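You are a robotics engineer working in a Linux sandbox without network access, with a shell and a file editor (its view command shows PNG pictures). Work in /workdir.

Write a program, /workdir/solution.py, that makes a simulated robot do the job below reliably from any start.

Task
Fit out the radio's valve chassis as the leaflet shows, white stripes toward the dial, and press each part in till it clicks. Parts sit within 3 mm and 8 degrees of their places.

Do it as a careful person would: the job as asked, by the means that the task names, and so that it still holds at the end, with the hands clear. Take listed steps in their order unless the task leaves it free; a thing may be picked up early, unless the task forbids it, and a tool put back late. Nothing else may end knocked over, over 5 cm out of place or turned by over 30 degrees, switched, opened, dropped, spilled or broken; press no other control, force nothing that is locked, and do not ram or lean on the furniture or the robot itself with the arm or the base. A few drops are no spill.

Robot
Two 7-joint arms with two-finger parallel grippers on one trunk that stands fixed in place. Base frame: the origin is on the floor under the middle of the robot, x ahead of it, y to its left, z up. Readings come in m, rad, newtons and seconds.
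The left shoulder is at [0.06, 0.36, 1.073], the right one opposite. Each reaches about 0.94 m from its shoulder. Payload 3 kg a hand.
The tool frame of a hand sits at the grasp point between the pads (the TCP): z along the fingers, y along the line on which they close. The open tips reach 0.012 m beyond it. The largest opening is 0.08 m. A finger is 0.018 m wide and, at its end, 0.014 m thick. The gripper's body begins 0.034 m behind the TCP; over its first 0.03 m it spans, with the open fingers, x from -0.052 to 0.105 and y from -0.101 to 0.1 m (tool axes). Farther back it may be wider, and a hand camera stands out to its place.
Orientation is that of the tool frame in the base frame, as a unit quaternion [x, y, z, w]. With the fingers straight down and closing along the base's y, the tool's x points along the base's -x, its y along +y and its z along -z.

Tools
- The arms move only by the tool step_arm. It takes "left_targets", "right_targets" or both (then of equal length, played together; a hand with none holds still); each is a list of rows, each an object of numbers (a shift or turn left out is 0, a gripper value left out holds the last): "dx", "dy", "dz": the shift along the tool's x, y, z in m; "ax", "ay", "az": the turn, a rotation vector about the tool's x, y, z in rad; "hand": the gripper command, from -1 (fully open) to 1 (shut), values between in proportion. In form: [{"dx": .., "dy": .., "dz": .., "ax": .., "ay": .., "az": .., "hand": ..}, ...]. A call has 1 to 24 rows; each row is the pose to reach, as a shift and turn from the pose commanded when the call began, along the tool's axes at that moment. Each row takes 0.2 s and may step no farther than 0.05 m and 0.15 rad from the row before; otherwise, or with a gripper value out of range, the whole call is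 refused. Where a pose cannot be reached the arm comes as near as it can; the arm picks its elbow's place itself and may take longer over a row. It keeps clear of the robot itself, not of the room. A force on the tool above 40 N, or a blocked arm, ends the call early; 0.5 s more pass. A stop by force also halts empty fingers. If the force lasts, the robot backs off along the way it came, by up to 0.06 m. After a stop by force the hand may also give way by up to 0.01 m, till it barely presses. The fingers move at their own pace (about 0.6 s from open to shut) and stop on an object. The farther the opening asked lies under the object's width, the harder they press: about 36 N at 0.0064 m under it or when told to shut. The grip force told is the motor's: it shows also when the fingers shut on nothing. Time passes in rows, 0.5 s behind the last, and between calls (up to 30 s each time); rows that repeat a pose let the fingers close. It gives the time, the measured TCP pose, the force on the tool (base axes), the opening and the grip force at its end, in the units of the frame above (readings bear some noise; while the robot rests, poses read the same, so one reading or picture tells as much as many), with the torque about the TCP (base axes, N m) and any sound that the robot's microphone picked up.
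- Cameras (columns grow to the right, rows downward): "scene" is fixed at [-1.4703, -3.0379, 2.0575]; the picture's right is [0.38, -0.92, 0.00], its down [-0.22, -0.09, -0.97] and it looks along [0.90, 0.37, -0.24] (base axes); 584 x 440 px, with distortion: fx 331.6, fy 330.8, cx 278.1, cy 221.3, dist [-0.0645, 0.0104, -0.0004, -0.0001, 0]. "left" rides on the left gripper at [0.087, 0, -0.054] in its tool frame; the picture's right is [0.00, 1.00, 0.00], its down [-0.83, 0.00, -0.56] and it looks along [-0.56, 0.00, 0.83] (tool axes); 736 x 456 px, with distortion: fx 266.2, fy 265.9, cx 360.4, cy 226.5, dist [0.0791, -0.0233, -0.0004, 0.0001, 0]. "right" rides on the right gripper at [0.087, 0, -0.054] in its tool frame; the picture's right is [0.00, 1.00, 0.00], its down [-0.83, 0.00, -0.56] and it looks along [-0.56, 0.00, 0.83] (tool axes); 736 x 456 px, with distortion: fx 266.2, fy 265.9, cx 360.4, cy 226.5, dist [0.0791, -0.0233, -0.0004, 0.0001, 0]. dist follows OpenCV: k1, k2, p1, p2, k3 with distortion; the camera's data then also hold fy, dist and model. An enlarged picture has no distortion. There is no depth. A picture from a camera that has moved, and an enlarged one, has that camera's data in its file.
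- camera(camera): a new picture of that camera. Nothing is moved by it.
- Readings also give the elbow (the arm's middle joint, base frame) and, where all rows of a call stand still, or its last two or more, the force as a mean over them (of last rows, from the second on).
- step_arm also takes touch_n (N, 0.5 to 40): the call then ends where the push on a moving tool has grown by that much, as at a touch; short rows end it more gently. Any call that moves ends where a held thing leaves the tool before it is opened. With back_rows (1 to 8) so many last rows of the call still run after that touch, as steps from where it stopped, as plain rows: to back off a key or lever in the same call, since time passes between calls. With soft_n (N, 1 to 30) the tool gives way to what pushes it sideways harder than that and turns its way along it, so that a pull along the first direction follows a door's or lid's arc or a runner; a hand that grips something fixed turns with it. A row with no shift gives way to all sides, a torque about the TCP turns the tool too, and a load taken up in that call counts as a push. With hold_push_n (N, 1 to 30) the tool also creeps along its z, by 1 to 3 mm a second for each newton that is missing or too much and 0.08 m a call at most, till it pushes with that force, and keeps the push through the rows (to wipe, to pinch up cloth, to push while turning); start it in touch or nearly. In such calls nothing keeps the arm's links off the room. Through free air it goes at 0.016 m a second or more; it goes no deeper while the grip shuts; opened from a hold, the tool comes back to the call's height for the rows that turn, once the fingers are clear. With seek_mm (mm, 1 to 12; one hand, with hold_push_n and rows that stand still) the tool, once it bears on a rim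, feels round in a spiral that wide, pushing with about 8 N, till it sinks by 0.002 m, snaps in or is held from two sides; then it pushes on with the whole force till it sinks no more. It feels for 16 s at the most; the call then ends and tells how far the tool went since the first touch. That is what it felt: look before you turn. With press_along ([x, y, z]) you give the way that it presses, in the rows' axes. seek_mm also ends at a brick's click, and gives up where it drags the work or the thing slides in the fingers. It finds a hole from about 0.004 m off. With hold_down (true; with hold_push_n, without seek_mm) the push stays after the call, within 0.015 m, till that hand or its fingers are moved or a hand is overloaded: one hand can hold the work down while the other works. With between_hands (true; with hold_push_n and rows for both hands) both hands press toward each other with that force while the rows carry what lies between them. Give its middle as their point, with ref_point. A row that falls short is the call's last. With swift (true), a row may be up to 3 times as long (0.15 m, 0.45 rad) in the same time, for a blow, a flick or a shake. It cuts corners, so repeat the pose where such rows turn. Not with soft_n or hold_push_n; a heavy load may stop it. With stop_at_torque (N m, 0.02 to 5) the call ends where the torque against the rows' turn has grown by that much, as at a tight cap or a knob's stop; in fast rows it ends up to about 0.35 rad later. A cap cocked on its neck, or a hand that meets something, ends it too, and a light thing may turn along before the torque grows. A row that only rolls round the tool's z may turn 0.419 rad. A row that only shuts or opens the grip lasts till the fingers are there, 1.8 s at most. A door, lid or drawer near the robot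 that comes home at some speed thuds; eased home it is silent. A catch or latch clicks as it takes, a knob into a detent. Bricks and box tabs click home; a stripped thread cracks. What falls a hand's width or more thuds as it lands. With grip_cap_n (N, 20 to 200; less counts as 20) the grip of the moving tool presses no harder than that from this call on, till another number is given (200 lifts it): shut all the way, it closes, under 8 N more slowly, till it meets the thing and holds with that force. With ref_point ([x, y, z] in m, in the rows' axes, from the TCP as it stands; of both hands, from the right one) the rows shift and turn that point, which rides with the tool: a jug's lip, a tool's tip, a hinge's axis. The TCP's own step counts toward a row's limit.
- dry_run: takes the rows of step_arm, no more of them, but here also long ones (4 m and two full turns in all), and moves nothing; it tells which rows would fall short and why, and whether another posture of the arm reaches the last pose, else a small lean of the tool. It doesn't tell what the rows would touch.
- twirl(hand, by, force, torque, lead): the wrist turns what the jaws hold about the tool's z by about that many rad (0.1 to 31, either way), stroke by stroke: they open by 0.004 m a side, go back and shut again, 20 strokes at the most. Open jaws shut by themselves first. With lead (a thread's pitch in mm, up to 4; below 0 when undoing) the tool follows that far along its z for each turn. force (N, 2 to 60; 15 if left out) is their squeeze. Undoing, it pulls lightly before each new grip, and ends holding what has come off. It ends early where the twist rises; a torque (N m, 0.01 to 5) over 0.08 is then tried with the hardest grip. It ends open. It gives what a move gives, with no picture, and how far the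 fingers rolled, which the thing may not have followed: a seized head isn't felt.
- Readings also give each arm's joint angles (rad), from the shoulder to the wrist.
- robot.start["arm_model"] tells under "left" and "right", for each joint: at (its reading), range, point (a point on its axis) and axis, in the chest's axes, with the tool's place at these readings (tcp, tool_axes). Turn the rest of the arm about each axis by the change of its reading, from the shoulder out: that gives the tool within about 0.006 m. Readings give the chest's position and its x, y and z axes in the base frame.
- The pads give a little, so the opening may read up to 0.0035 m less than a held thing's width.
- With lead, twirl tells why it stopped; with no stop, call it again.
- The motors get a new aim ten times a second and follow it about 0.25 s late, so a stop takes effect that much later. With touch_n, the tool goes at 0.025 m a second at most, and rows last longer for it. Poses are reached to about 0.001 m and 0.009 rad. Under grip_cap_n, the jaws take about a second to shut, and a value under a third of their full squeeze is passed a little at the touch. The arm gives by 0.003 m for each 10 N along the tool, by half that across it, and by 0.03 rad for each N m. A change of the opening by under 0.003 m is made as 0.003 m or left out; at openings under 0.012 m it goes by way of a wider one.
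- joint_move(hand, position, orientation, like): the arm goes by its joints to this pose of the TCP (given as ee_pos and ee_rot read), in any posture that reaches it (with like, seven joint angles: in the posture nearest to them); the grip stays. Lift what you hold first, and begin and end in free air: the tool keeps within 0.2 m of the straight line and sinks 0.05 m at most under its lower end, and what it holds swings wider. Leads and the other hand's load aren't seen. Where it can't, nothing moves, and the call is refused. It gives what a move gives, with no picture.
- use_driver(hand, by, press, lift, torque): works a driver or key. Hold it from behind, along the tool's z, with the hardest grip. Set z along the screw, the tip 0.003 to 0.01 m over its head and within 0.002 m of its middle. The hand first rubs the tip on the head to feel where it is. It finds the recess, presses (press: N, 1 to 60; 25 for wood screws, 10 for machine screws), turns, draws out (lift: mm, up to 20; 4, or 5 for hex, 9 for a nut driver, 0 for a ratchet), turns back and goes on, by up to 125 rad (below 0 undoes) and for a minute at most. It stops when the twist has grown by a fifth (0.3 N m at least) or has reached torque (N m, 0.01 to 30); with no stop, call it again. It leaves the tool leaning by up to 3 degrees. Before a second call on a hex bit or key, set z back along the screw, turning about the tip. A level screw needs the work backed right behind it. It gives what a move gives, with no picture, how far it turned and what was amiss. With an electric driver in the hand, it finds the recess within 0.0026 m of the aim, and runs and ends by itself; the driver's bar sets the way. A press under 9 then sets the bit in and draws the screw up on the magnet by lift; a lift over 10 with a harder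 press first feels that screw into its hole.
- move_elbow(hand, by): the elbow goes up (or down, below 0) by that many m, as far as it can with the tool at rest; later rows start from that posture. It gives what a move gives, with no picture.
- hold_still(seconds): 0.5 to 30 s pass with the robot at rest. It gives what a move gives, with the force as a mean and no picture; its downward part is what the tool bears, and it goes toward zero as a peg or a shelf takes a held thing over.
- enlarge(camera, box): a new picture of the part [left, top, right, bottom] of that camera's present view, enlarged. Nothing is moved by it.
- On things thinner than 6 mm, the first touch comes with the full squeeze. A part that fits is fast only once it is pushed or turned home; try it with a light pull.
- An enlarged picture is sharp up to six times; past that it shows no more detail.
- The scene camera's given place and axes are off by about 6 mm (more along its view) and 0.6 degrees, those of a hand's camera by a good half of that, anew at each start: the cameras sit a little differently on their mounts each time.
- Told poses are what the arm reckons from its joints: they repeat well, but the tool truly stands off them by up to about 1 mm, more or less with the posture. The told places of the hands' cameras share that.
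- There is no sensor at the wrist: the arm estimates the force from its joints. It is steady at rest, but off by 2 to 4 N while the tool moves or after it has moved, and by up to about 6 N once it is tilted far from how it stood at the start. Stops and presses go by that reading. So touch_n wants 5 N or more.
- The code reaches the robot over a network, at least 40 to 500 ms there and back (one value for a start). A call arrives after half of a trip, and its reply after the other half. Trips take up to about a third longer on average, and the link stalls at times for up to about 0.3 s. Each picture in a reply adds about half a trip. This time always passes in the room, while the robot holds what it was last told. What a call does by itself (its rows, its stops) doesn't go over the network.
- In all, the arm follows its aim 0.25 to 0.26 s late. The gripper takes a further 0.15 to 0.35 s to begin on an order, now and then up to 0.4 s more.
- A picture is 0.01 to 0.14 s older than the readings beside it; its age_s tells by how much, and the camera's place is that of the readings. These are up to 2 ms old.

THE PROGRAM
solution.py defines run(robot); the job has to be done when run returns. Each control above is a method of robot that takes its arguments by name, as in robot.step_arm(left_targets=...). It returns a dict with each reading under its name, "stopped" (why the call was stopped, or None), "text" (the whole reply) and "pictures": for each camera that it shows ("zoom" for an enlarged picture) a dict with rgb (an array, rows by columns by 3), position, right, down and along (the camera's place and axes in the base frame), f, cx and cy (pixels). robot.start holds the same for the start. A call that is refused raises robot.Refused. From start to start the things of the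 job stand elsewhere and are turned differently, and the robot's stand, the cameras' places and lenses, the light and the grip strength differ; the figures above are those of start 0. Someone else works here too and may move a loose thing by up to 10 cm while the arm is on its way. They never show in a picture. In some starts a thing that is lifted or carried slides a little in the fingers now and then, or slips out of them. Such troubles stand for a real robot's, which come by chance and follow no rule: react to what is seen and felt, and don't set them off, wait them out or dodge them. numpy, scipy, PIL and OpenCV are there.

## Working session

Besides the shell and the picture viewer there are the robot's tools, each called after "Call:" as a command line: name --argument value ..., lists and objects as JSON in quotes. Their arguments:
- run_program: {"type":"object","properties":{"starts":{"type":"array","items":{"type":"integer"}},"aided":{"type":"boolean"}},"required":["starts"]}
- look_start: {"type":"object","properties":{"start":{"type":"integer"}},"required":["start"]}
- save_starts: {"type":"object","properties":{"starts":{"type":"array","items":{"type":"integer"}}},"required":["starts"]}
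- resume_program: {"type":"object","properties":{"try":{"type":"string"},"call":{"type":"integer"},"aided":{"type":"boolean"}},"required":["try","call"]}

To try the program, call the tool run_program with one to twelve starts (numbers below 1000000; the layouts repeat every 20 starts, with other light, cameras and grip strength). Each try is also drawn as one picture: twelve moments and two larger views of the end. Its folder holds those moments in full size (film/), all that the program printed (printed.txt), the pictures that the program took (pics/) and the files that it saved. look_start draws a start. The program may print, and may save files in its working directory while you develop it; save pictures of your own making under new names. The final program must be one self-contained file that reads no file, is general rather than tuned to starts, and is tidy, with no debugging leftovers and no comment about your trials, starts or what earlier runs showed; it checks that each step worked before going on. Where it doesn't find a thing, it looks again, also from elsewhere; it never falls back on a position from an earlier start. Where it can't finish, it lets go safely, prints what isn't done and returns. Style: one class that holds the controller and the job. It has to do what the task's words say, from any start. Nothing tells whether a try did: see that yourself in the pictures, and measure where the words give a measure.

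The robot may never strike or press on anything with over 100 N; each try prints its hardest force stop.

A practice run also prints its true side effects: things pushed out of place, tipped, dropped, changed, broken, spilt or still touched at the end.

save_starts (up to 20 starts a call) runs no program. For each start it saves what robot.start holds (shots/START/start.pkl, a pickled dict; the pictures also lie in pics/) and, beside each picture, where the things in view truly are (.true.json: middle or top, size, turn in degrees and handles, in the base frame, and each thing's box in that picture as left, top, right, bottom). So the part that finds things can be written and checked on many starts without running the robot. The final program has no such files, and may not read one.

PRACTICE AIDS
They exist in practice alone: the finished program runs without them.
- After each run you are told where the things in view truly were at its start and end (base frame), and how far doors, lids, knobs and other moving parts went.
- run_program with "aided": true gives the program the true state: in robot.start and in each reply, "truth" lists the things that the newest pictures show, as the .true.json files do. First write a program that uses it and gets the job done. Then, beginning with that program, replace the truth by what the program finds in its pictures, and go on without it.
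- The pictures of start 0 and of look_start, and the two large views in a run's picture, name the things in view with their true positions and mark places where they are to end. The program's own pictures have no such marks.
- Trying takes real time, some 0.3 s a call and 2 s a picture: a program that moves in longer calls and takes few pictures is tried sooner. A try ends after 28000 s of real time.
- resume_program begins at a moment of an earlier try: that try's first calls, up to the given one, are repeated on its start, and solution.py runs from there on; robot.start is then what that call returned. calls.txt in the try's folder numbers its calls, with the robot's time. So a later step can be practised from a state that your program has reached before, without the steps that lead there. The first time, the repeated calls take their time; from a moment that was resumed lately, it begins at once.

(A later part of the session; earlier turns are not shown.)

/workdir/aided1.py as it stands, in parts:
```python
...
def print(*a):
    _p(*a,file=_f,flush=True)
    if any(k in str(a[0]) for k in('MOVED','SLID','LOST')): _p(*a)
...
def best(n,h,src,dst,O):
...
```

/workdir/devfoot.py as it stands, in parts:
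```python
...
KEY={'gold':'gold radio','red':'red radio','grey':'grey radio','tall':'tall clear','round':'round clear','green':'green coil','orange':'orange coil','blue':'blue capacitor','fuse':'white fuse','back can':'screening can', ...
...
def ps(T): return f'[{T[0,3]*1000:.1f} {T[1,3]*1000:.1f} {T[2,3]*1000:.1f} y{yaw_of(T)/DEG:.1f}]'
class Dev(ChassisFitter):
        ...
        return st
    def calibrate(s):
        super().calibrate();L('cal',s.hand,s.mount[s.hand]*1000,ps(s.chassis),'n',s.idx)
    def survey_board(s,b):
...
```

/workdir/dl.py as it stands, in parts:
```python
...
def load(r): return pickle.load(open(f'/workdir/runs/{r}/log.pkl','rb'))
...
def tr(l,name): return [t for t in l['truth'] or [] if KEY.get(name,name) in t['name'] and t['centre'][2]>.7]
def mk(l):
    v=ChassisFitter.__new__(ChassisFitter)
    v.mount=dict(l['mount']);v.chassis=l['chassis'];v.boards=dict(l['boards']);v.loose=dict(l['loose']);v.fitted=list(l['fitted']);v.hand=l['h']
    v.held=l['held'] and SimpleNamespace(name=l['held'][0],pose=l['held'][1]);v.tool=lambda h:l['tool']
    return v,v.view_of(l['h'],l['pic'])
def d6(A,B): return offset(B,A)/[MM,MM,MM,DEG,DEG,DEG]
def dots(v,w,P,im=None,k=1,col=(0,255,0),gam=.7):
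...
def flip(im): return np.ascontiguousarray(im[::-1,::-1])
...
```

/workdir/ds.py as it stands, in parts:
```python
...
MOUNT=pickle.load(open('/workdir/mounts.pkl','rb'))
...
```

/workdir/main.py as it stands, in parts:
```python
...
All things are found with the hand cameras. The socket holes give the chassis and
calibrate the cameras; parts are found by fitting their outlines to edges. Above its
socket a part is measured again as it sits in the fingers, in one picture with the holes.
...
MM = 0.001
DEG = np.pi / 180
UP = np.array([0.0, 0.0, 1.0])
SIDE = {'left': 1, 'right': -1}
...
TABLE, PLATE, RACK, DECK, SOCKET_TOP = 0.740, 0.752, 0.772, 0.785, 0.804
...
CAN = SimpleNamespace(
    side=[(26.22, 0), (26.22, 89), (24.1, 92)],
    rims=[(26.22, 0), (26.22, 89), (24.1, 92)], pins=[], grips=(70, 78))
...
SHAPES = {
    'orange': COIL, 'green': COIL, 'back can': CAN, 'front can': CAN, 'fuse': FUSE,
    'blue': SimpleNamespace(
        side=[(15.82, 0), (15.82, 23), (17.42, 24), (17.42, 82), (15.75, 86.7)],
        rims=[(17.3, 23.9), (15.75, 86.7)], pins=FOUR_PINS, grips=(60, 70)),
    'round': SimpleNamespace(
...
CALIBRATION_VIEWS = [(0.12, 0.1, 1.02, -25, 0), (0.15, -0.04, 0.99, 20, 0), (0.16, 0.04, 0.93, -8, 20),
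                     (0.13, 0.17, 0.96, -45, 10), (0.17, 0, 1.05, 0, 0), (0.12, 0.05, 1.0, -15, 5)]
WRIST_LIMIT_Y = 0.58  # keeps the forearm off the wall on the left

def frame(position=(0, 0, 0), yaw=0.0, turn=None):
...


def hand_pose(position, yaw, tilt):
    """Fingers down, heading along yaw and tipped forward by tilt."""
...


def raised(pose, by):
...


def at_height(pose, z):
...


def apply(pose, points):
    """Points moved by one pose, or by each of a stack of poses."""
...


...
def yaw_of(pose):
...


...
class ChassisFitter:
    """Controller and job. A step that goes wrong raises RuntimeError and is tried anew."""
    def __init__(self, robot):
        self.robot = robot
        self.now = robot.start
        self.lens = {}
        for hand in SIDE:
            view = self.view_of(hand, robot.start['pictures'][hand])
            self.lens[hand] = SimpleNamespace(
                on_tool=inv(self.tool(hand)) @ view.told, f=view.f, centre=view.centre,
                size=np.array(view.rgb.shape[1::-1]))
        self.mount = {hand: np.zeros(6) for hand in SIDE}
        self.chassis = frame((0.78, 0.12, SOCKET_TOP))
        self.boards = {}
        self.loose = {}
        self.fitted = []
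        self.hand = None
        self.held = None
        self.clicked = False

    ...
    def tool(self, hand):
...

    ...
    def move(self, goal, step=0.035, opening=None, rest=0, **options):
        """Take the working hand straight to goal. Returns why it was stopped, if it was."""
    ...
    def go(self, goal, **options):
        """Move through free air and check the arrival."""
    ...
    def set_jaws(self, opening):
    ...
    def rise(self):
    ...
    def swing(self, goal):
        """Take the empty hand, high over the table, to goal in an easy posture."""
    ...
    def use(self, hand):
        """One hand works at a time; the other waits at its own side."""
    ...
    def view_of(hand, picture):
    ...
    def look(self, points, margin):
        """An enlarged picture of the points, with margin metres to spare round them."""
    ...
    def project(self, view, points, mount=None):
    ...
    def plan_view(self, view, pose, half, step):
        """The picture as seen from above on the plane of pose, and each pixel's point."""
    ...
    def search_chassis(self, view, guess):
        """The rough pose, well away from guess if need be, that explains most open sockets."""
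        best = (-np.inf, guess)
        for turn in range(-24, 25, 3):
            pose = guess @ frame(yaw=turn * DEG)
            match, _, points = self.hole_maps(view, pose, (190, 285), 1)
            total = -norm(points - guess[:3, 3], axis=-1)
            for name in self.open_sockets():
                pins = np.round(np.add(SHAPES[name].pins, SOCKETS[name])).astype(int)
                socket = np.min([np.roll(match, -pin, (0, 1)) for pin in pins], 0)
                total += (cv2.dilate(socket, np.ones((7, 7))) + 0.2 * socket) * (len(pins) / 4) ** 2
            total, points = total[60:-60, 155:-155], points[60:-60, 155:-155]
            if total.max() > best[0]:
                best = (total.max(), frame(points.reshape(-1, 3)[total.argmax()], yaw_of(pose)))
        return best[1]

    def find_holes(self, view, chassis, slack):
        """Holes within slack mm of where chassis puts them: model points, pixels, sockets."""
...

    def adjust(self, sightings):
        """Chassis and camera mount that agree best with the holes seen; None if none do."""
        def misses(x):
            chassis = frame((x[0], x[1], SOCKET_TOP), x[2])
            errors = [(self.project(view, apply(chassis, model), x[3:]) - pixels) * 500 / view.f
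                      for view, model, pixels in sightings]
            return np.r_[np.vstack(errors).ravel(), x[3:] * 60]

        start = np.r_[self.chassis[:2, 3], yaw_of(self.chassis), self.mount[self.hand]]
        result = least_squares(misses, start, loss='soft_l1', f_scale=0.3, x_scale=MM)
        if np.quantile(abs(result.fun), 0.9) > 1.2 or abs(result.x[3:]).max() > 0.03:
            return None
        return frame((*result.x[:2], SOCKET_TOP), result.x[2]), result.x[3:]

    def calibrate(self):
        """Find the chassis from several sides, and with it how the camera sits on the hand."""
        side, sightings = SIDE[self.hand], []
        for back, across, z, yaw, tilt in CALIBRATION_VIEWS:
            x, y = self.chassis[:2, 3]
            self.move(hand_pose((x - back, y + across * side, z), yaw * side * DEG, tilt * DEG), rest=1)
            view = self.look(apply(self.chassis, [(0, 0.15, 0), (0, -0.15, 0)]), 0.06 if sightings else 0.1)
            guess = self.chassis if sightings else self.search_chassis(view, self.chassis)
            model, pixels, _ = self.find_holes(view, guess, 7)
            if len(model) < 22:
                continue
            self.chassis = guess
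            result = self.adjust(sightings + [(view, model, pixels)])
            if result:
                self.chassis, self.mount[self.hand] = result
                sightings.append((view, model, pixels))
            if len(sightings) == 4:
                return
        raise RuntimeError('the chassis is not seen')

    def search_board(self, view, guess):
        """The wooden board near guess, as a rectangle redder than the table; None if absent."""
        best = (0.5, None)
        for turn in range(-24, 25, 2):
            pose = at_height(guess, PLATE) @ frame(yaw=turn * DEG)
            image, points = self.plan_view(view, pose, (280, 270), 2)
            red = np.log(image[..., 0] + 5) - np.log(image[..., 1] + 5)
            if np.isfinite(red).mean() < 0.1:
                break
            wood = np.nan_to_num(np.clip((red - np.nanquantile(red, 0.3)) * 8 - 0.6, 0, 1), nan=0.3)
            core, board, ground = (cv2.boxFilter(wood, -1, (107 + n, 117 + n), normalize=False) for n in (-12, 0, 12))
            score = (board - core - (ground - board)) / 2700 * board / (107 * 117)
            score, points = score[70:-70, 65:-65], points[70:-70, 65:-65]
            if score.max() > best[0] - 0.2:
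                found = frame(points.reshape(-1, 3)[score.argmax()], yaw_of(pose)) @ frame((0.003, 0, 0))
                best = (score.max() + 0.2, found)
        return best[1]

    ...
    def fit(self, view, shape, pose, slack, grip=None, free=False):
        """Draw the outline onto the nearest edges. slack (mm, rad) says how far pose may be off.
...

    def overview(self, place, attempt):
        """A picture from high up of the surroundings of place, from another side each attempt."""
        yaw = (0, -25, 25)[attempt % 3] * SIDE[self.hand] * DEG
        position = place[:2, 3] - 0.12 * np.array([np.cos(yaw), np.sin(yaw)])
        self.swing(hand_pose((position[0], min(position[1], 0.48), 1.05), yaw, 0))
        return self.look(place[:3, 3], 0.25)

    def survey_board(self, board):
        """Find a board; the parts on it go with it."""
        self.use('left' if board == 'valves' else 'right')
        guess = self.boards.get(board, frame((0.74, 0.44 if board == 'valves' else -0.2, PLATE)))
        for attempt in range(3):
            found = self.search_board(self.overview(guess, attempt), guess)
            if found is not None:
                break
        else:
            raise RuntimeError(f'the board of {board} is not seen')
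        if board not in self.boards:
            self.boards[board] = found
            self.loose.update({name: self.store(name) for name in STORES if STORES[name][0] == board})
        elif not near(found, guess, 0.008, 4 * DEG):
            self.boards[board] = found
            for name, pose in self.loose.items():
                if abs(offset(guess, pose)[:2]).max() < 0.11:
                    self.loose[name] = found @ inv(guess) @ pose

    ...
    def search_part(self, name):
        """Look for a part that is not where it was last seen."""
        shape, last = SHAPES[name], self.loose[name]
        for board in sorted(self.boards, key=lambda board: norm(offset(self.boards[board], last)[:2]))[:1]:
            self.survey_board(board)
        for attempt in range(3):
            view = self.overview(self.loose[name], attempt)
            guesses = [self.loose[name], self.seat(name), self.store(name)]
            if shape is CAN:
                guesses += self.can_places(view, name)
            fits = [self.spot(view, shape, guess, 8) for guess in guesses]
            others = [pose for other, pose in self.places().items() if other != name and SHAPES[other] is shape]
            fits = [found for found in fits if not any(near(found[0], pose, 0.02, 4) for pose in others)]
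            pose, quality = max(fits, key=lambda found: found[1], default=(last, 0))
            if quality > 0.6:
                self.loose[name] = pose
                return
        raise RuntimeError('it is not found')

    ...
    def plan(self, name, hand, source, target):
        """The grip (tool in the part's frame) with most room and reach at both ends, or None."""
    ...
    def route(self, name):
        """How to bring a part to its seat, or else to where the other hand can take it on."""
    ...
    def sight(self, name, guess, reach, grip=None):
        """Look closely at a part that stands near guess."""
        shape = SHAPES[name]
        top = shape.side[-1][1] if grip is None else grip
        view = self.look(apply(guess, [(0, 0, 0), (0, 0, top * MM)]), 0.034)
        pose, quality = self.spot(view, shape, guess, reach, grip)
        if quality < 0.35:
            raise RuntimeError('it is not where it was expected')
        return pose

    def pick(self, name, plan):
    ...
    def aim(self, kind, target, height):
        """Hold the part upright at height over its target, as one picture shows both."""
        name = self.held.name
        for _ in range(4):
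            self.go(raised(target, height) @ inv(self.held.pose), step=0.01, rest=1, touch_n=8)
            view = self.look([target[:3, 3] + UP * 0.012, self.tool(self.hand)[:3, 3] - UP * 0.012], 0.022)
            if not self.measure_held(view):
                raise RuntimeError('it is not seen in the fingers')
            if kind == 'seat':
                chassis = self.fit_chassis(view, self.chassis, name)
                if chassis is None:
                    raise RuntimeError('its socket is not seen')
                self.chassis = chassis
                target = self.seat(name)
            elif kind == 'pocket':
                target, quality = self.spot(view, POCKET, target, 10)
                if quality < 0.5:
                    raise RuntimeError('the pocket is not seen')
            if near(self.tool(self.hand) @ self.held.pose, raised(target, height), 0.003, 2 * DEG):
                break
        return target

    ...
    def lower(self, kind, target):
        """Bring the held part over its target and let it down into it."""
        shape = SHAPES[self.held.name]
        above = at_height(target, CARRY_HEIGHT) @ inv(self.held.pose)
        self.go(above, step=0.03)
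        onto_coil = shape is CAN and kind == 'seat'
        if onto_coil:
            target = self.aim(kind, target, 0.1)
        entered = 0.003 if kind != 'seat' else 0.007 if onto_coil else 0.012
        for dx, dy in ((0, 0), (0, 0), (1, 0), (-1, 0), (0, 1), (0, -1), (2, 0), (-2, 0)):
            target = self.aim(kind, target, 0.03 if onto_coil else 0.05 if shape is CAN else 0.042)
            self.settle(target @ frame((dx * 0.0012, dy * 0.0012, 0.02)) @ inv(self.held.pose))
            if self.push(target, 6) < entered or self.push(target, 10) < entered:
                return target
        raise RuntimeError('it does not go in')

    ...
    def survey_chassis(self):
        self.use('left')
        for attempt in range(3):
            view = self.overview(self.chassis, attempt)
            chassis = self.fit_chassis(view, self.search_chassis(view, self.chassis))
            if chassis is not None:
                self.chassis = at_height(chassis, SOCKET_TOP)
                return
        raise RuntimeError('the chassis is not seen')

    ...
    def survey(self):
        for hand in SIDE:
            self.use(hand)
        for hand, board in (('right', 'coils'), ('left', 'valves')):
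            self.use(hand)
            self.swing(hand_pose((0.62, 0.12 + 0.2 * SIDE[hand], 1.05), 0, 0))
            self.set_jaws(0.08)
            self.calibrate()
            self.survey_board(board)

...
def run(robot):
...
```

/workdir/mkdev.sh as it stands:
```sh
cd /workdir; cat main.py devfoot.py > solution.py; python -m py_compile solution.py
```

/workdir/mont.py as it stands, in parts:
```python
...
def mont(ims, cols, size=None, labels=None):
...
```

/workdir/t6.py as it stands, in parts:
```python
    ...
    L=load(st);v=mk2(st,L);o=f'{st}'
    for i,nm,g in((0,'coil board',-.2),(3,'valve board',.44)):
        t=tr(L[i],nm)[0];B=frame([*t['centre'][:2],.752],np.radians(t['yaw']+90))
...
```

View /workdir/v/a.png

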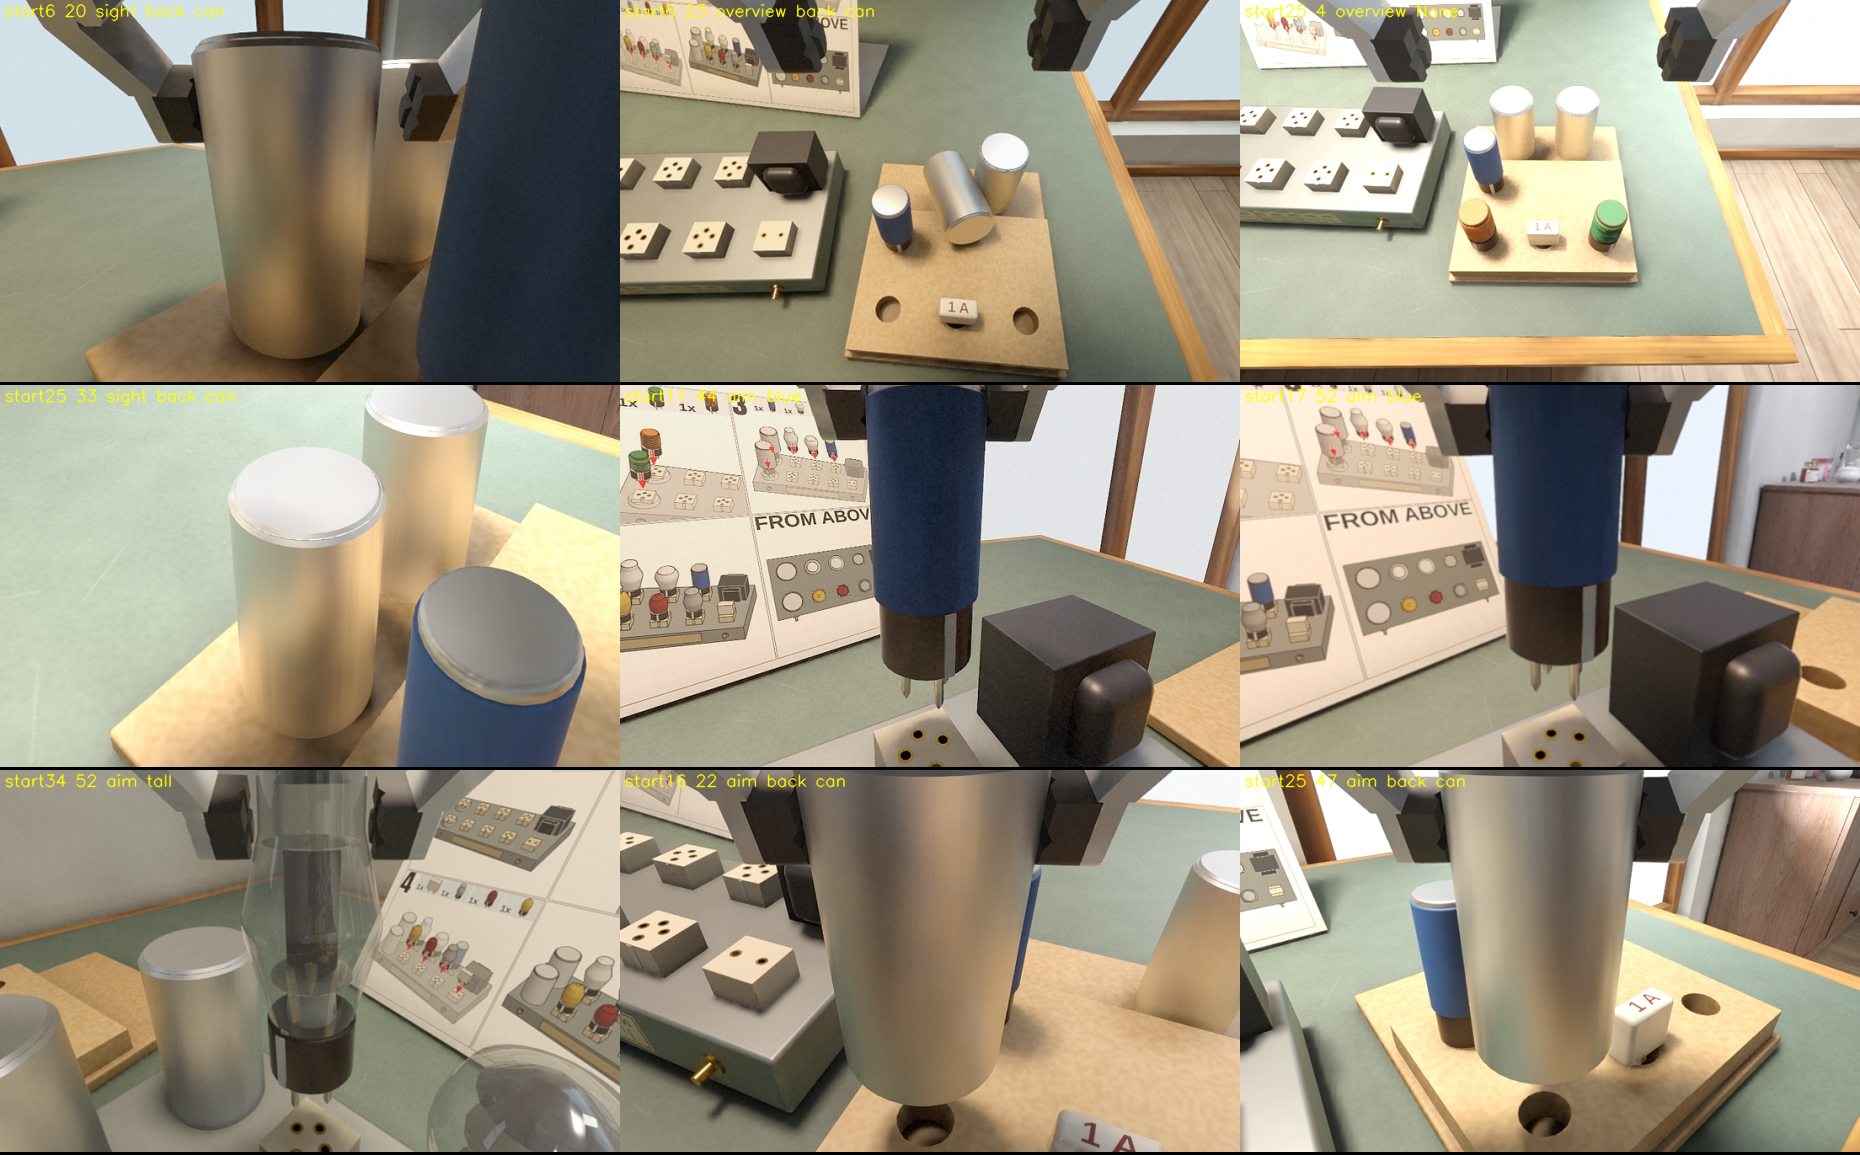

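```bash
cd /workdir
for s in 5 6 11 15 16 17 18 19 25 34; do echo "$s $(grep '^cal' runs/014_start$s/dev.txt | tail -n2 | cut -c5-75 | tr '\n' ' ')"; done
python - <<'E'
import pickle,numpy as np,glob
np.set_printoptions(precision=3,suppress=True,linewidth=200)
M=pickle.load(open('mounts.pkl','rb'))
for s in (5,6,11): print(s,M[s,'right']*1000,M[s,'left']*1000)
st=pickle.load(open(sorted(glob.glob('shots/*/start.pkl'))[0],'rb'))
m=st['arm_model'];print(m.keys());
for k,v in m['left'].items(): print(k,v)
print([k for k in st])
from dl import *
print(tr(load('014_start6')[23],'back can'))
E
```

```text
5 right [ 0.3  0.2 -2.6 -4.   2.1  0. ] [783.9 126.2 804.0 y-2.8] n 3 left [-0.6  0.3  4.3  1.6 -2.4 -0.2] [784.7 127.0 804.0 y-2.6] n 8 
6 right [-7.1  0.   1.  -5.3 11.4  3. ] [780.5 112.4 804.0 y1.2] n 3 left [-0.9  0.6  1.2 -2.1  3.3 -2. ] [781.8 113.6 804.0 y0.8] n 8 
11 right [-4.8  4.  -6.7 -1.8  0.4 -3. ] [787.8 128.2 804.0 y3.9] n 3 left [-0.2 -3.3  5.2 -7.3 -1.7 -7.5] [788.0 129.2 804.0 y3.9] n 8 
15 right [-0.4 -2.4 -2.4 -2.  -2.5  6.5] [768.0 132.4 804.0 y3.2] n 3 left [-2.3 -0.4 -0.6 -5.2  4.2 -3.6] [768.3 132.5 804.0 y3.5] n 8 
16 right [-1.4  0.5  1.6 -4.9 -0.6 -2.2] [784.6 103.7 804.0 y-3.5] n 3 left [-0.6  1.   1.9 -2.5  2.6  2.1] [785.5 104.3 804.0 y-3.5] n 8 
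17 right [ 2.3  1.  -2.6 -6.3 -2.9  5. ] [770.0 115.6 804.0 y-9.8] n 3 left [ 4.6 -0.8  5.9 -2.8 -2.2  6.9] [771.1 114.6 804.0 y-10.2] n 8 
18 right [-4.6 -1.7  2.7 -6.1  3.3 -2.2] [806.3 110.2 804.0 y-7.3] n 3 left [ 1.2  1.1  0.1 -1.6  1.7 -1. ] [806.5 111.4 804.0 y-7.6] n 8 
19 right [-0.9  2.7  5.9 -1.1  4.7  1.5] [774.4 120.7 804.0 y0.9] n 3 left [ 0.6 -0.6  2.3 -0.4 -3.4 -2.1] [775.0 120.9 804.0 y0.3] n 8 
25 right [-0.9  0.2 -8.9 -0.  -5.9  5.9] [783.3 125.3 804.0 y-3.0] n 17 left [-0.4 -0.1  6.6 -1.3 -4.2  2.1] [782.9 125.0 804.0 y-3.0] n 22 
34 right [ 1.4  0.6 -4.9  4.4 -6.3 -6.2] [799.2 116.9 804.0 y1.9] n 3 left [ 1.9  3.5  1.  -5.9 -6.2  1.6] [799.0 117.3 804.0 y2.2] n 8 
5 [-0.051  0.148 -2.316 -5.226  2.111 -0.68 ] [ 0.146 -0.039  4.232  0.749 -2.461 -0.559]
6 [-1.742  0.015  1.905 -8.436  8.403  5.505] [-0.724  0.757  0.699 -0.968  4.341 -3.567]
11 [-4.185  3.771 -6.464 -3.753  1.124 -5.082] [ -1.05   -3.47    5.425  -8.8    -0.286 -10.467]
dict_keys(['left', 'right'])
at [0.14451, -0.34941, 0.15533, 2.51345, 0.06266, 0.97442, 0.25203]
range [[-2.86234, 2.86234], [-1.72788, 1.72788], [-2.86234, 2.86234], [0.10472, 3.03687], [-2.86234, 2.86234], [-0.57596, 3.12414], [-3.64774, 2.07694]]
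point [[0.06, 0.36, 0.0], [0.06, 0.36, 0.0], [-0.0471, 0.3756, 0.2969], [0.0269, 0.3519, 0.3248], [0.3778, 0.2551, 0.1774], [0.3778, 0.2551, 0.1774], [0.463, 0.233, 0.0704]]
axis [[0.0, 0.0, -1.0], [0.1439, 0.9896, 0.0], [0.3388, -0.0493, -0.9396], [0.2861, 0.9567, 0.053], [-0.8009, 0.2084, 0.5614], [0.2526, 0.9676, 0.0012], [-0.0005, -0.0011, 1.0]]
slides [False, False, False, False, False, False, False]
tcp [0.4631, 0.2331, -0.0296]
tool_axes [[-1.0, 0.0033, -0.0005], [0.0033, 1.0, 0.0011], [0.0005, 0.0011, -1.0]]
['stopped', 'text', 'time', 'left_ee_pos', 'left_ee_rot', 'left_ft_force', 'left_moment', 'left_width', 'left_finger_force', 'left_joint angles', 'left_elbow', 'right_ee_pos', 'right_ee_rot', 'right_ft_force', 'right_moment', 'right_width', 'right_finger_force', 'right_joint angles', 'right_elbow', 'chest position', 'chest axes', 'pictures', 'arm_model']
[{'name': 'screening can', 'centre': [0.788, -0.209, 0.798], 'size': [0.054, 0.054, 0.092], 'yaw': -85.0, 'tilt': 81, 'foot_top_z': [0.754, 0.842]}, {'name': 'screening can', 'centre': [0.816, -0.257, 0.798], 'size': [0.054, 0.054, 0.092], 'yaw': -95.0, 'tilt': 0, 'foot_top_z': [0.752, 0.844]}]
```

```bash
cd /workdir && cat > a.py <<'E'
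from dl import *
for r in ('014_start6','014_start17','014_start25'):
  L=load(r);ims=[];S=[]
  for l in L[:4]:
    v,w=mk(l);v.chassis=L[4]['chassis'];v.mount=L[4]['mount']
    m,p,o=v.find_holes(w,v.chassis,7);e=(v.project(w,apply(v.chassis,m))-p)*500/w.f
    print(r,len(m),'f%.0f'%w.f,norm(e,axis=1).round(1)[np.argsort(-norm(e,axis=1))[:6]],np.median(norm(e,axis=1)).round(2),l['pic'].get('age_s'))
    ims.append(flip(dots(v,w,apply(v.chassis,m))))
  if r=='014_start6': cv2.imwrite('v/a.png',mont(ims,2))
E
python a.py; head -n 14 runs/014_start6/calls.txt; grep -h "^  spot" runs/014_start6/dev.txt | head -6
```

```text
014_start6 34 f544 [1.  0.9 0.8 0.8 0.8 0.8] 0.65 0.028
014_start6 34 f611 [0.6 0.6 0.6 0.5 0.4 0.4] 0.3 0.041
014_start6 34 f531 [1.  0.9 0.9 0.9 0.8 0.8] 0.61 0.048
014_start6 34 f666 [1.1 1.  0.7 0.7 0.7 0.7] 0.53 0.026
014_start17 33 f545 [0.8 0.6 0.6 0.6 0.6 0.6] 0.42 0.019
014_start17 34 f594 [0.3 0.2 0.2 0.2 0.2 0.2] 0.14 0.025
014_start17 34 f542 [0.5 0.4 0.4 0.3 0.3 0.3] 0.18 0.028
014_start17 33 f598 [0.6 0.6 0.5 0.5 0.5 0.5] 0.28 0.042
014_start25 34 f547 [1.  0.9 0.9 0.9 0.8 0.8] 0.69 0.073
014_start25 34 f602 [0.4 0.3 0.3 0.3 0.3 0.2] 0.15 0.063
014_start25 34 f533 [0.3 0.2 0.2 0.2 0.2 0.2] 0.11 0.082
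014_start25 32 f638 [0.6 0.6 0.6 0.6 0.5 0.5] 0.39 0.091
1 2.2 s joint_move
2 4.5 s joint_move
3 6.4 s step_arm
4 8.3 s step_arm
5 8.7 s enlarge
6 12.4 s step_arm
7 12.7 s enlarge
8 15.3 s step_arm
9 15.7 s enlarge
10 18.2 s step_arm
11 18.6 s enlarge
12 20.2 s step_arm
13 22.3 s joint_move
14 22.6 s enlarge
  spot#11  [-0.3  0.  -0.6] q0.89 err[-0.1 -1.4 -0. ] yaw0 tilt0
  spot#12  [ 0.4 -0.2 -0.1] q0.89 err[ 0.2 -1.7  0. ] yaw0 tilt0
  spot#14  [-1.  -0.   0.4] q0.88 err[-0.5 -0.9 -0.3] yaw0 tilt0
  spot#15  [-1.5  0.3  0. ] q0.90 err[ 0.3 -1.5  0. ] yaw1 tilt0
  spot#16  [-0.2  0.3 -0.4] q0.88 err[ 0.1 -1.3  0. ] yaw1 tilt0
  spot#18  [-0.1 -0.2  0.8] q0.84 err[-0.2 -1.1  0. ] yaw-0 tilt0
```

View /workdir/v/a.png

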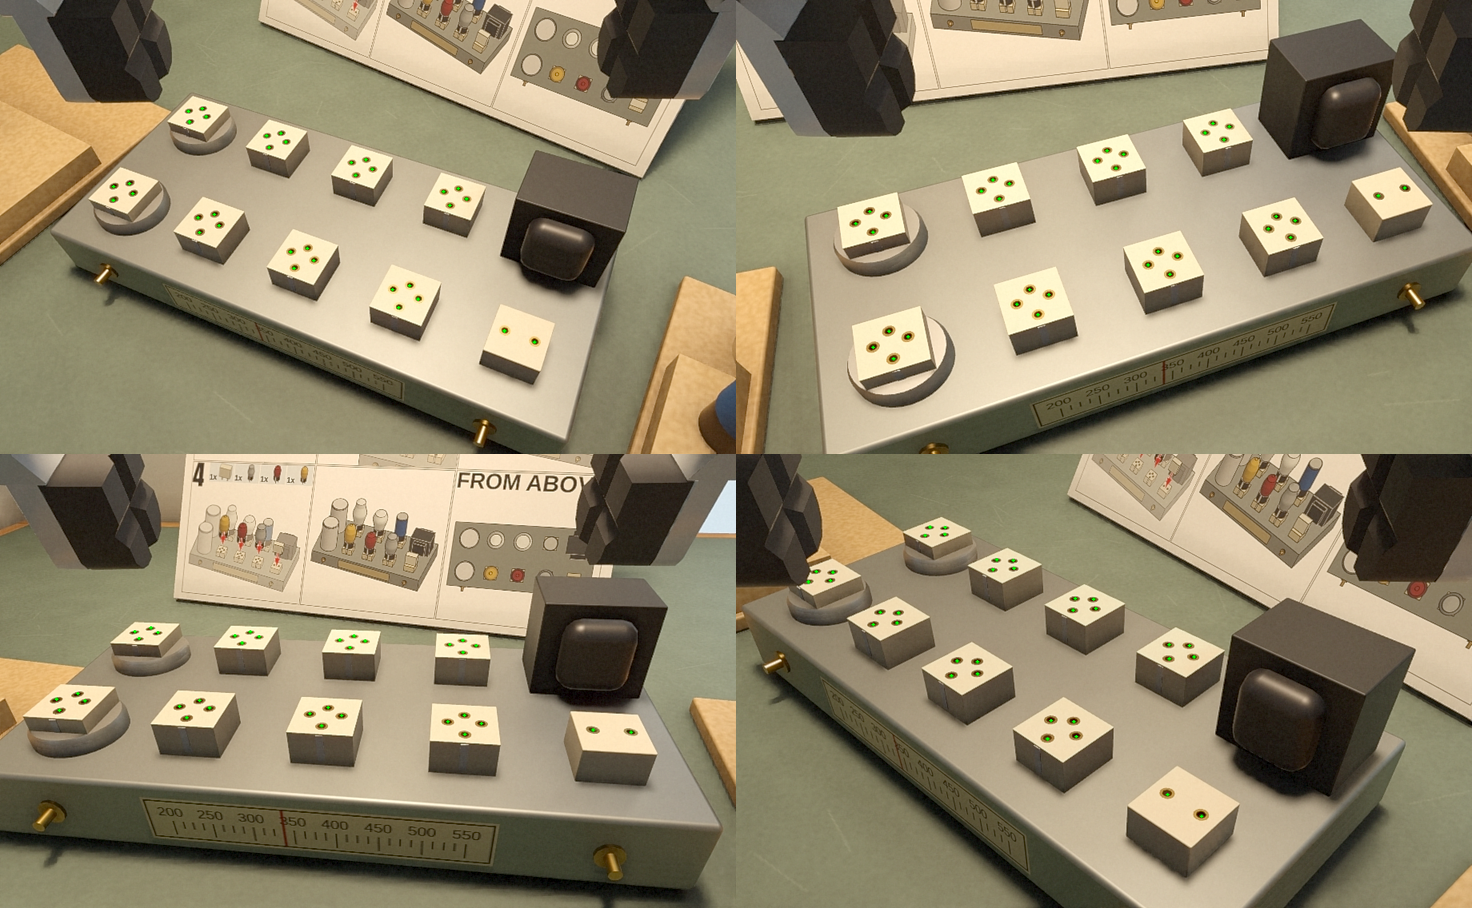

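```bash
cd /workdir && cat > t8.py <<'E'
from dl import *
def adjust(v,S,sp,sr,px=.15):
    def misses(x):
        C=frame((x[0],x[1],SOCKET_TOP),x[2]);r=x[3:].reshape(-1,6)
        e=[(v.project(w,apply(C,m),r[int(w.hand=='right')]+own)-p)*500/w.f/px for (w,m,p),own in zip(S,r[2:])]
        return np.r_[np.vstack(e).ravel(),(r[:2]/np.repeat([.004,.006],3)).ravel(),(r[2:]/np.repeat([sp,sr],3)).ravel()]
    x=np.r_[v.chassis[:2,3],yaw_of(v.chassis),np.zeros(12+6*len(S))]
    R=least_squares(misses,x,loss='soft_l1',f_scale=2,x_scale=MM)
    return {'left':R.x[3:9],'right':R.x[9:15]},R
D=collections.defaultdict(list)
for r in ['013_start14']+[f'014_start{s}' for s in (5,6,11,15,16,17,18,19,25,34)]:
    L=load(r);S={'left':[],'right':[]};fin=[l for l in L if l['tag'].startswith('sight')][0]
    for l in L:
        if l['tag'].startswith('calibrate'):
            v,w=mk(l);v.chassis=fin['chassis'];v.mount=fin['mount'];m,p,o=v.find_holes(w,v.chassis,7);S[l['h']].append((w,m,p))
    A=S['right'][-4:];B=S['left'][-4:]
    M={'old':fin['mount']}
    for sp,sr in((.0005,.001),(.0005,.0003),(.0005,.003)):
        M[f'sep{sr}']={'right':adjust(v,A,sp,sr)[0]['right'],'left':adjust(v,B,sp,sr)[0]['left']}
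    M['joint'],R=adjust(v,A+B,.0005,.001)
    print(r,M['joint']['right']*1000,M['joint']['left']*1000,'px q90 %.2f'%np.quantile(abs(R.fun[:-60])*.15,.9),R.x[15:].reshape(-1,6).std(0)*1000)
    for l in L:
        tag,_,n=l['tag'].partition(' ')
        if tag!='sight' or n in('tall','round'): continue
        ts=[t for t in tr(l,n) if t['tilt']<2]
        if not ts: continue
        t=min(ts,key=lambda t:norm(np.array(t['centre'][:2])-l['tool'][:2,3]))
        T=frame([*t['centre'][:2],t['foot_top_z'][0]+.016*('can' not in n)],np.radians(t['yaw']+90));v,w=mk(l);h=(l['tool'][2,3]-T[2,3])*1000
        if norm(T[:2,3]-l['tool'][:2,3])>.05: continue
        for k,m in M.items():
            v.mount=m;F,q=v.fit(w,SHAPES[n],T,(2,2,.02,1e-4,1e-4,.05),h if h<100 else None)
            if q>.5: D[k].append(norm(F[:2,3]-T[:2,3])*1000)
for k,x in D.items(): print(k,len(x),'rms %.2f q90 %.2f max %.2f'%(np.sqrt(np.mean(np.square(x))),np.quantile(x,.9),max(x)))
E
python t8.py
```

```text
013_start14 [-5.1 -0.3  1.5  4.3  4.1  4.5] [-1.1  0.2  4.   4.4  0.6  4.2] px q90 0.08 [0.2 0.1 0.2 0.3 0.6 0.5]
014_start5 [ 0.6  0.4 -2.7 -3.7  2.4 -2. ] [-0.4 -0.2  3.8  1.4 -3.9  0.8] px q90 0.08 [0.2 0.2 0.1 0.2 0.5 0.3]
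014_start6 [-2.2 -0.   1.4 -7.6  2.8  8.7] [ 0.2  0.4  0.8 -1.5  2.1 -2.4] px q90 0.09 [0.3 0.1 0.1 1.  0.7 0.4]
014_start11 [-4.2  3.6 -6.3 -3.9 -0.5 -2.8] [-0.5 -3.4  5.4 -8.3 -1.8 -7.3] px q90 0.09 [0.1 0.1 0.1 0.3 0.5 0.4]
014_start15 [-1.  -1.9 -2.6 -0.4 -0.7  4.2] [-1.6  0.3 -0.9 -2.1  2.2 -2. ] px q90 0.08 [0.1 0.1 0.1 0.4 0.5 0.5]
014_start16 [-1.5  0.6  1.5 -4.6 -0.3 -2.7] [-2.   1.4  1.1  0.6  4.4  1.5] px q90 0.08 [0.1 0.1 0.1 0.4 0.7 0.6]
014_start17 [ 0.9  1.2 -2.3 -6.6 -2.9  3.9] [ 2.1 -0.6  5.1 -0.6  3.3  0.9] px q90 0.10 [0.3 0.2 0.2 0.7 0.2 0.3]
014_start18 [-2.  -1.3  2.4 -4.6 -0.6  1.1] [ 0.7  1.3 -0.2 -0.1  2.3 -1.7] px q90 0.08 [0.1 0.1 0.1 0.4 0.5 0.5]
014_start19 [ 0.6  2.3  6.  -2.5  0.9  5.1] [-1.2 -0.1  1.8  2.1  0.8 -5. ] px q90 0.08 [0.2 0.1 0.1 0.4 0.4 0.5]
014_start25 [-1.4 -0.7 -8.7 -3.1 -4.2  2.7] [-0.9 -1.1  7.  -4.8 -1.3 -1.2] px q90 0.09 [0.1 0.2 0.2 0.5 0.4 0.6]
014_start34 [ 0.1  0.4 -5.   4.2 -3.2 -9.5] [ 1.1  3.4  1.3 -6.7 -5.5  1.7] px q90 0.08 [0.1 0.1 0.2 0.4 0.2 0.3]
old 313 rms 1.37 q90 2.19 max 4.44
sep0.001 314 rms 0.91 q90 1.39 max 3.27
sep0.0003 315 rms 0.98 q90 1.56 max 3.36
sep0.003 314 rms 0.96 q90 1.44 max 3.07
joint 315 rms 0.84 q90 1.28 max 3.07
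```

```bash
cd /workdir && cp main.py main_v1.py && python - <<'E'
s=open('main.py').read()
a=s.index('    def adjust(self, sightings):');b=s.index('    def search_board(')
s=s[:a]+'''    def adjust(self, sightings):
        """Fit the chassis and both camera mounts to the holes seen, allowing for a small error
        of the arm in each picture. Returns whether the sightings agree."""
        spread = np.r_[np.tile([4, 4, 4, 6, 6, 6], 2), np.tile([0.5, 0.5, 0.5, 1, 1, 1], len(sightings))] * MM

        def solution(x):
            errors = (x[3:] * spread).reshape(-1, 6)
            return frame((*x[:2] * MM, SOCKET_TOP), x[2] * MM), dict(zip(SIDE, errors)), errors[2:]

        def misses(x):
            chassis, mount, arm_errors = solution(x)
            errors = [(self.project(view, apply(chassis, model), mount[view.hand] + error) - pixels) * 3300 / view.f
                      for (view, model, pixels), error in zip(sightings, arm_errors)]
            return np.r_[np.vstack(errors).ravel(), x[3:]]

        start = np.r_[self.chassis[:2, 3] / MM, yaw_of(self.chassis) / MM, 0 * spread]
        result = least_squares(misses, start, loss='soft_l1', f_scale=2)
        if np.quantile(abs(result.fun), 0.9) > 4 or abs(result.x[3:]).max() > 8:
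            return False
        self.chassis, self.mount, _ = solution(result.x)
        return True

    def calibrate(self, sightings):
        """Find the chassis from several sides, and with it how the camera sits on the hand."""
        side, earlier = SIDE[self.hand], len(sightings)
        for back, across, z, yaw, tilt in CALIBRATION_VIEWS:
            x, y = self.chassis[:2, 3]
            self.move(hand_pose((x - back, y + across * side, z), yaw * side * DEG, tilt * DEG), rest=1)
            known = len(sightings) > earlier
            view = self.look(apply(self.chassis, [(0, 0.15, 0), (0, -0.15, 0)]), 0.06 if known else 0.1)
            guess = self.chassis if known else self.search_chassis(view, self.chassis)
            model, pixels, _ = self.find_holes(view, guess, 7)
            if len(model) < 22:
                continue
            self.chassis = guess
            if self.adjust(sightings + [(view, model, pixels)]):
                sightings.append((view, model, pixels))
            if len(sightings) == earlier + 4:
                return
        raise RuntimeError('the chassis is not seen')

'''+s[b:]
s=s.replace('''        for hand in SIDE:
            self.use(hand)
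        for hand, board in''','''        sightings = []
        for hand in SIDE:
            self.use(hand)
        for hand, board in''').replace('self.calibrate()','self.calibrate(sightings)')
s=s.replace('''view = self.look([target[:3, 3] + UP * 0.012, self.tool(self.hand)[:3, 3] - UP * 0.012], 0.022)''','''view = self.look([target[:3, 3], self.tool(self.hand)[:3, 3] - UP * 0.012], 0.024)''')
s=s.replace('''                if quality < 0.5:
                    raise RuntimeError('the pocket''','''                if quality < 0.35:
                    raise RuntimeError('the pocket''').replace('0.05 if shape is CAN else 0.042','0.06 if shape is CAN else 0.042')
s=s.replace('''            red = np.log(image[..., 0] + 5) - np.log(image[..., 1] + 5)
''','''            red = np.log(image + 5) @ [1, -0.5, -0.5]
''').replace("* 8 - 0.6, 0, 1), nan=0.3)","* 8 - 0.6, 0, 1), nan=0.3)")
open('main.py','w').write(s)
s=open('devfoot.py').read()
s=s.replace("""    def calibrate(s):
        super().calibrate();""","""    def calibrate(s,*a):
        super().calibrate(*a);""")
open('devfoot.py','w').write(s)
E
cat > t9.py <<'E'
from dl import *
import ds
src=open('main.py').read()
P=[]
for r in ['013_start14']+[f'014_start{s}' for s in (5,6,11,15,16,17,18,19,25,34)]:
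    for l in load(r):
        if l['tag'].startswith('overview'):
            nm,g=('coil board',-.2) if l['h']=='right' else ('valve board',.44)
            t=tr(l,nm)
            if t and abs(l['tool'][1,3]-g)<.15 and sum(p[0]==r and p[1]==nm for p in P)<4: P.append((r,nm,g,mk(l),frame([*t[0]['centre'][:2],.752],np.radians(t[0]['yaw']+90))))
for st in ds.RUNS:
    L=ds.load(st)
    for i,nm,g in((0,'coil board',-.2),(3,'valve board',.44)):
        t=tr(L[i],nm)[0];v=ChassisFitter.__new__(ChassisFitter);v.mount={h:ds.MOUNT[st,h] for h in SIDE}
        P.append((st,nm,g,(v,v.view_of(L[i]['h'],L[i]['pic'])),frame([*t['centre'][:2],.752],np.radians(t['yaw']+90))))
for w_,k,o in(('[1, -1, 0]',8,.6),('[1, -0.5, -0.5]',8,.6),('[1, -0.5, -0.5]',6,.6),('[1, 0, -1]',5,.6)):
    ns={};exec(src.replace('@ [1, -0.5, -0.5]','@ '+w_).replace('* 8 - 0.6',f'* {k} - {o}').replace('return best[1]\n\n    # ---- Finding parts','return best\n\n    # ---- Finding parts'),ns);E=[];bad=[];sc=[]
    for r,nm,g,(v,w),B in P:
        s,F=ns['ChassisFitter'].search_board(v,w,frame((.74,g,.752)));sc.append(s-.2)
        if F is None: bad.append(r)
        else: E.append(d6(F,B)[[0,1,5]])
    E=np.array(E);print(w_,k,o,len(P),bad,E.mean(0),E.std(0),abs(E).max(0),np.sort(sc)[:8].round(2).tolist())
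E
python t9.py
```

```text
[1, -1, 0] 8 0.6 72 ['014_start25', '014_start25', '014_start25', '014_start25'] [1.26 0.23 0.31] [1.11 1.37 0.6 ] [4.3  4.33 1.  ] [0.3, 0.3, 0.3, 0.3, 0.46, 0.47, 0.48, 0.5]
[1, -0.5, -0.5] 8 0.6 72 [] [1.2  0.23 0.26] [1.21 1.37 0.65] [4.3  4.33 1.  ] [0.31, 0.32, 0.43, 0.44, 0.46, 0.47, 0.47, 0.47]
[1, -0.5, -0.5] 6 0.6 72 ['014_start25', '014_start25'] [1.38 0.31 0.3 ] [1.13 1.4  0.62] [4.3  4.33 1.  ] [0.3, 0.3, 0.34, 0.36, 0.43, 0.44, 0.45, 0.48]
[1, 0, -1] 5 0.6 72 [] [1.38 0.4  0.29] [1.29 1.27 0.63] [5.15 4.33 1.  ] [0.31, 0.31, 0.42, 0.42, 0.43, 0.43, 0.44, 0.45]
```

```bash
cd /workdir && cat > a.py <<'E'
from dl import *
ims=[]
for r,i in(('014_start25',4),('014_start25',23),('014_start16',4),('014_start34',9)):
    l=load(r)[i];v,w=mk(l);im,_=v.plan_view(w,frame((.74,-.2 if l['h']=='right' else .44,PLATE)),(280,270),2)
    ims.append(flip(np.nan_to_num(im)[...,::-1].astype(np.uint8)))
    for W in([1,-1,0],[1,-.5,-.5]):
        red=np.log(im+5)@W;ims.append(flip(cv2.applyColorMap(np.clip(np.nan_to_num(red-np.nanquantile(red,.3))*400+40,0,255).astype(np.uint8),cv2.COLORMAP_JET)))
cv2.imwrite('v/a.png',mont(ims,6))
E
python a.py
```

```text
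(no output)
```

View /workdir/v/a.png

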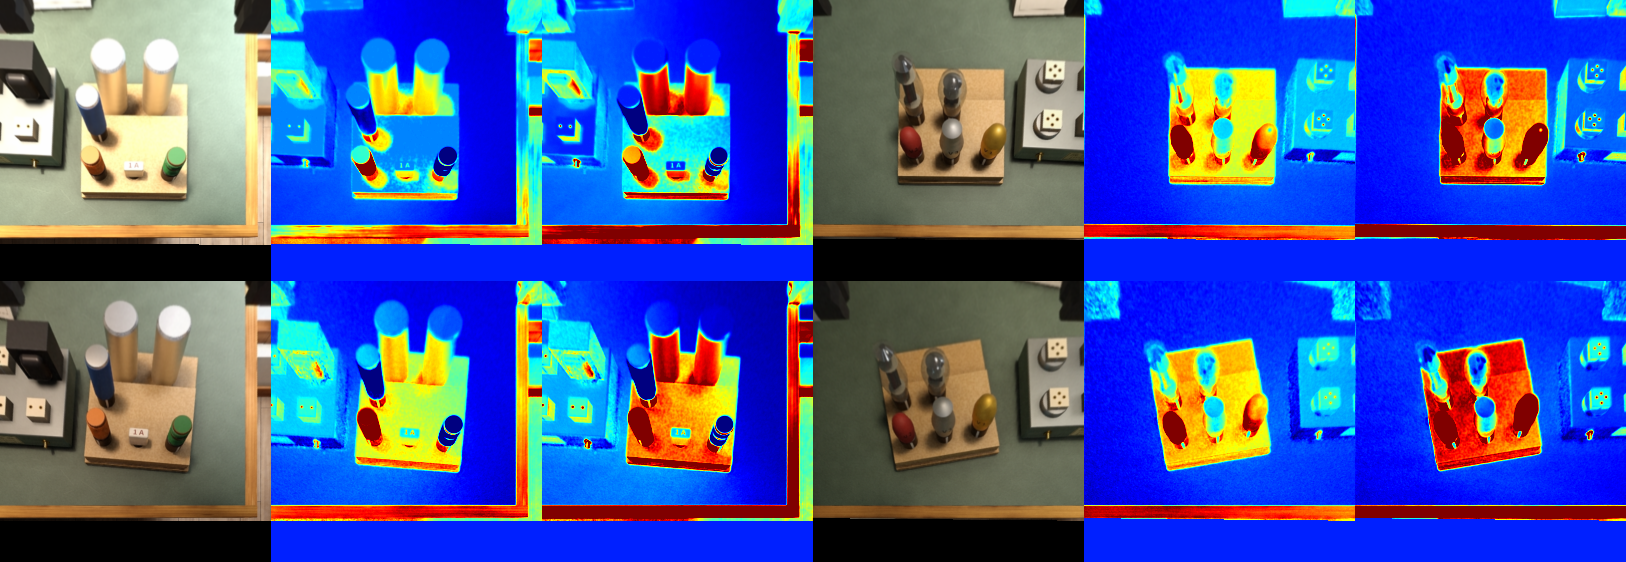

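```bash
cd /workdir && sed -i "s/^for w_,k,o in.*/for w_,k,o in(('[1, -0.5, -0.5]',12,.6),('[1, -0.5, -0.5]',12,.9),('[1, -0.5, -0.5]',18,1.3)):/" t9.py && python t9.py
```

```text
[1, -0.5, -0.5] 12 0.6 72 [0] [ 1.16 -0.02  0.28] [1.36 1.38 0.63] [5.15 4.31 1.  ] [0.3, 0.35, 0.35, 0.36, 0.37, 0.37, 0.37, 0.39]
[1, -0.5, -0.5] 12 0.9 72 [] [1.24 0.09 0.29] [1.33 1.36 0.63] [5.15 4.31 1.  ] [0.37, 0.4, 0.4, 0.41, 0.42, 0.43, 0.44, 0.46]
[1, -0.5, -0.5] 18 1.3 72 [0] [1.19 0.01 0.28] [1.4  1.35 0.63] [5.15 4.31 1.  ] [0.3, 0.36, 0.38, 0.38, 0.4, 0.4, 0.4, 0.42]
```

```bash
cd /workdir && python - <<'E'
s=open('main.py').read()
s=s.replace("* 8 - 0.6, 0, 1), nan=0.3)","* 12 - 0.9, 0, 1), nan=0.3)")
s=s.replace("        best = (0.5, None)\n        for turn in range(-24, 25, 2):","        best = (0.2, None)\n        for turn in range(-24, 25, 2):")
s=s.replace("if score.max() > best[0] - 0.2:","if score.max() > best[0]:").replace("best = (score.max() + 0.2, found)","best = (score.max(), found)")
a=s.index('    def overview(');b=s.index('    def survey_board(')
s=s[:a]+'''    def overview(self, place, side, margin=0.25):
        """A picture from high up of the surroundings of a point, from one of three sides."""
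        back, across, yaw = OVERVIEWS[side]
        self.swing(hand_pose((min(place[0] - back, 0.74), min(place[1] + across, 0.5), 1.05), yaw * DEG, 0))
        return self.look(place, margin)

'''+s[b:]
s=s.replace("self.overview(guess, attempt)","self.overview(guess[:3, 3], attempt)").replace("self.overview(self.loose[name], attempt)","self.overview(self.loose[name][:3, 3], attempt)").replace("self.overview(self.chassis, attempt)","self.overview(self.chassis[:3, 3], attempt)")
s=s.replace("WRIST_LIMIT_Y = 0.58","OVERVIEWS = [(0.12, 0, 0), (0.02, 0.08, -45), (0.02, -0.08, 45)]\nWRIST_LIMIT_Y = 0.58")
open('main.py','w').write(s)
E
cat > dropfoot.py <<'E'

def run(robot):
    d=Dev(robot);rng=np.random.default_rng(int(robot.start['left_ee_pos'][0]*1e4)+int(robot.start['pictures']['left']['rgb'].sum())%1000)
    try:
        ChassisFitter.survey(d)
        A=list(rng.permutation(['orange','green','blue','fuse','back can','front can']))[:3];B=list(rng.permutation(['round','tall','grey','red','gold']))[:3]
        for name in A+B:
            name=str(name);d.name=name;hand='right' if name in A else 'left'
            try:
                try: p,_=d.route(name)
                except RuntimeError: p=None
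                if p is None or p.hand!=hand: p=d.plan(name,hand,d.loose[name],d.loose[name])
                if p is None: continue
                d.pick(name,p);T=d.tool(hand);h=rng.uniform(.04,.13)
                d.go(raised(T,.025),step=.008);d.go(raised(T,h),step=.02);d.held=None
                d.move(d.tool(hand),opening=d.now[hand+'_width']+.008,rest=6);d.set_jaws(.08)
                for k in range(3): d.overview(at_height(d.loose[name],.78)[:3,3],k,.15)
                t=[t for t in d.truth if KEY[name] in t['name']];L('DROP',name,'h %.0f'%(h*1000),ps(d.loose[name]),[(x['centre'],x['yaw'],x['tilt']) for x in t])
            except RuntimeError as e:
                L('ERR',name,e);d.held=None;d.set_jaws(.08);d.rise()
    except Exception: print(traceback.format_exc())
    pickle.dump(d.log,open('log.pkl','wb'))
E
cat main.py devfoot.py dropfoot.py > solution.py
```

```text
(no output)
```

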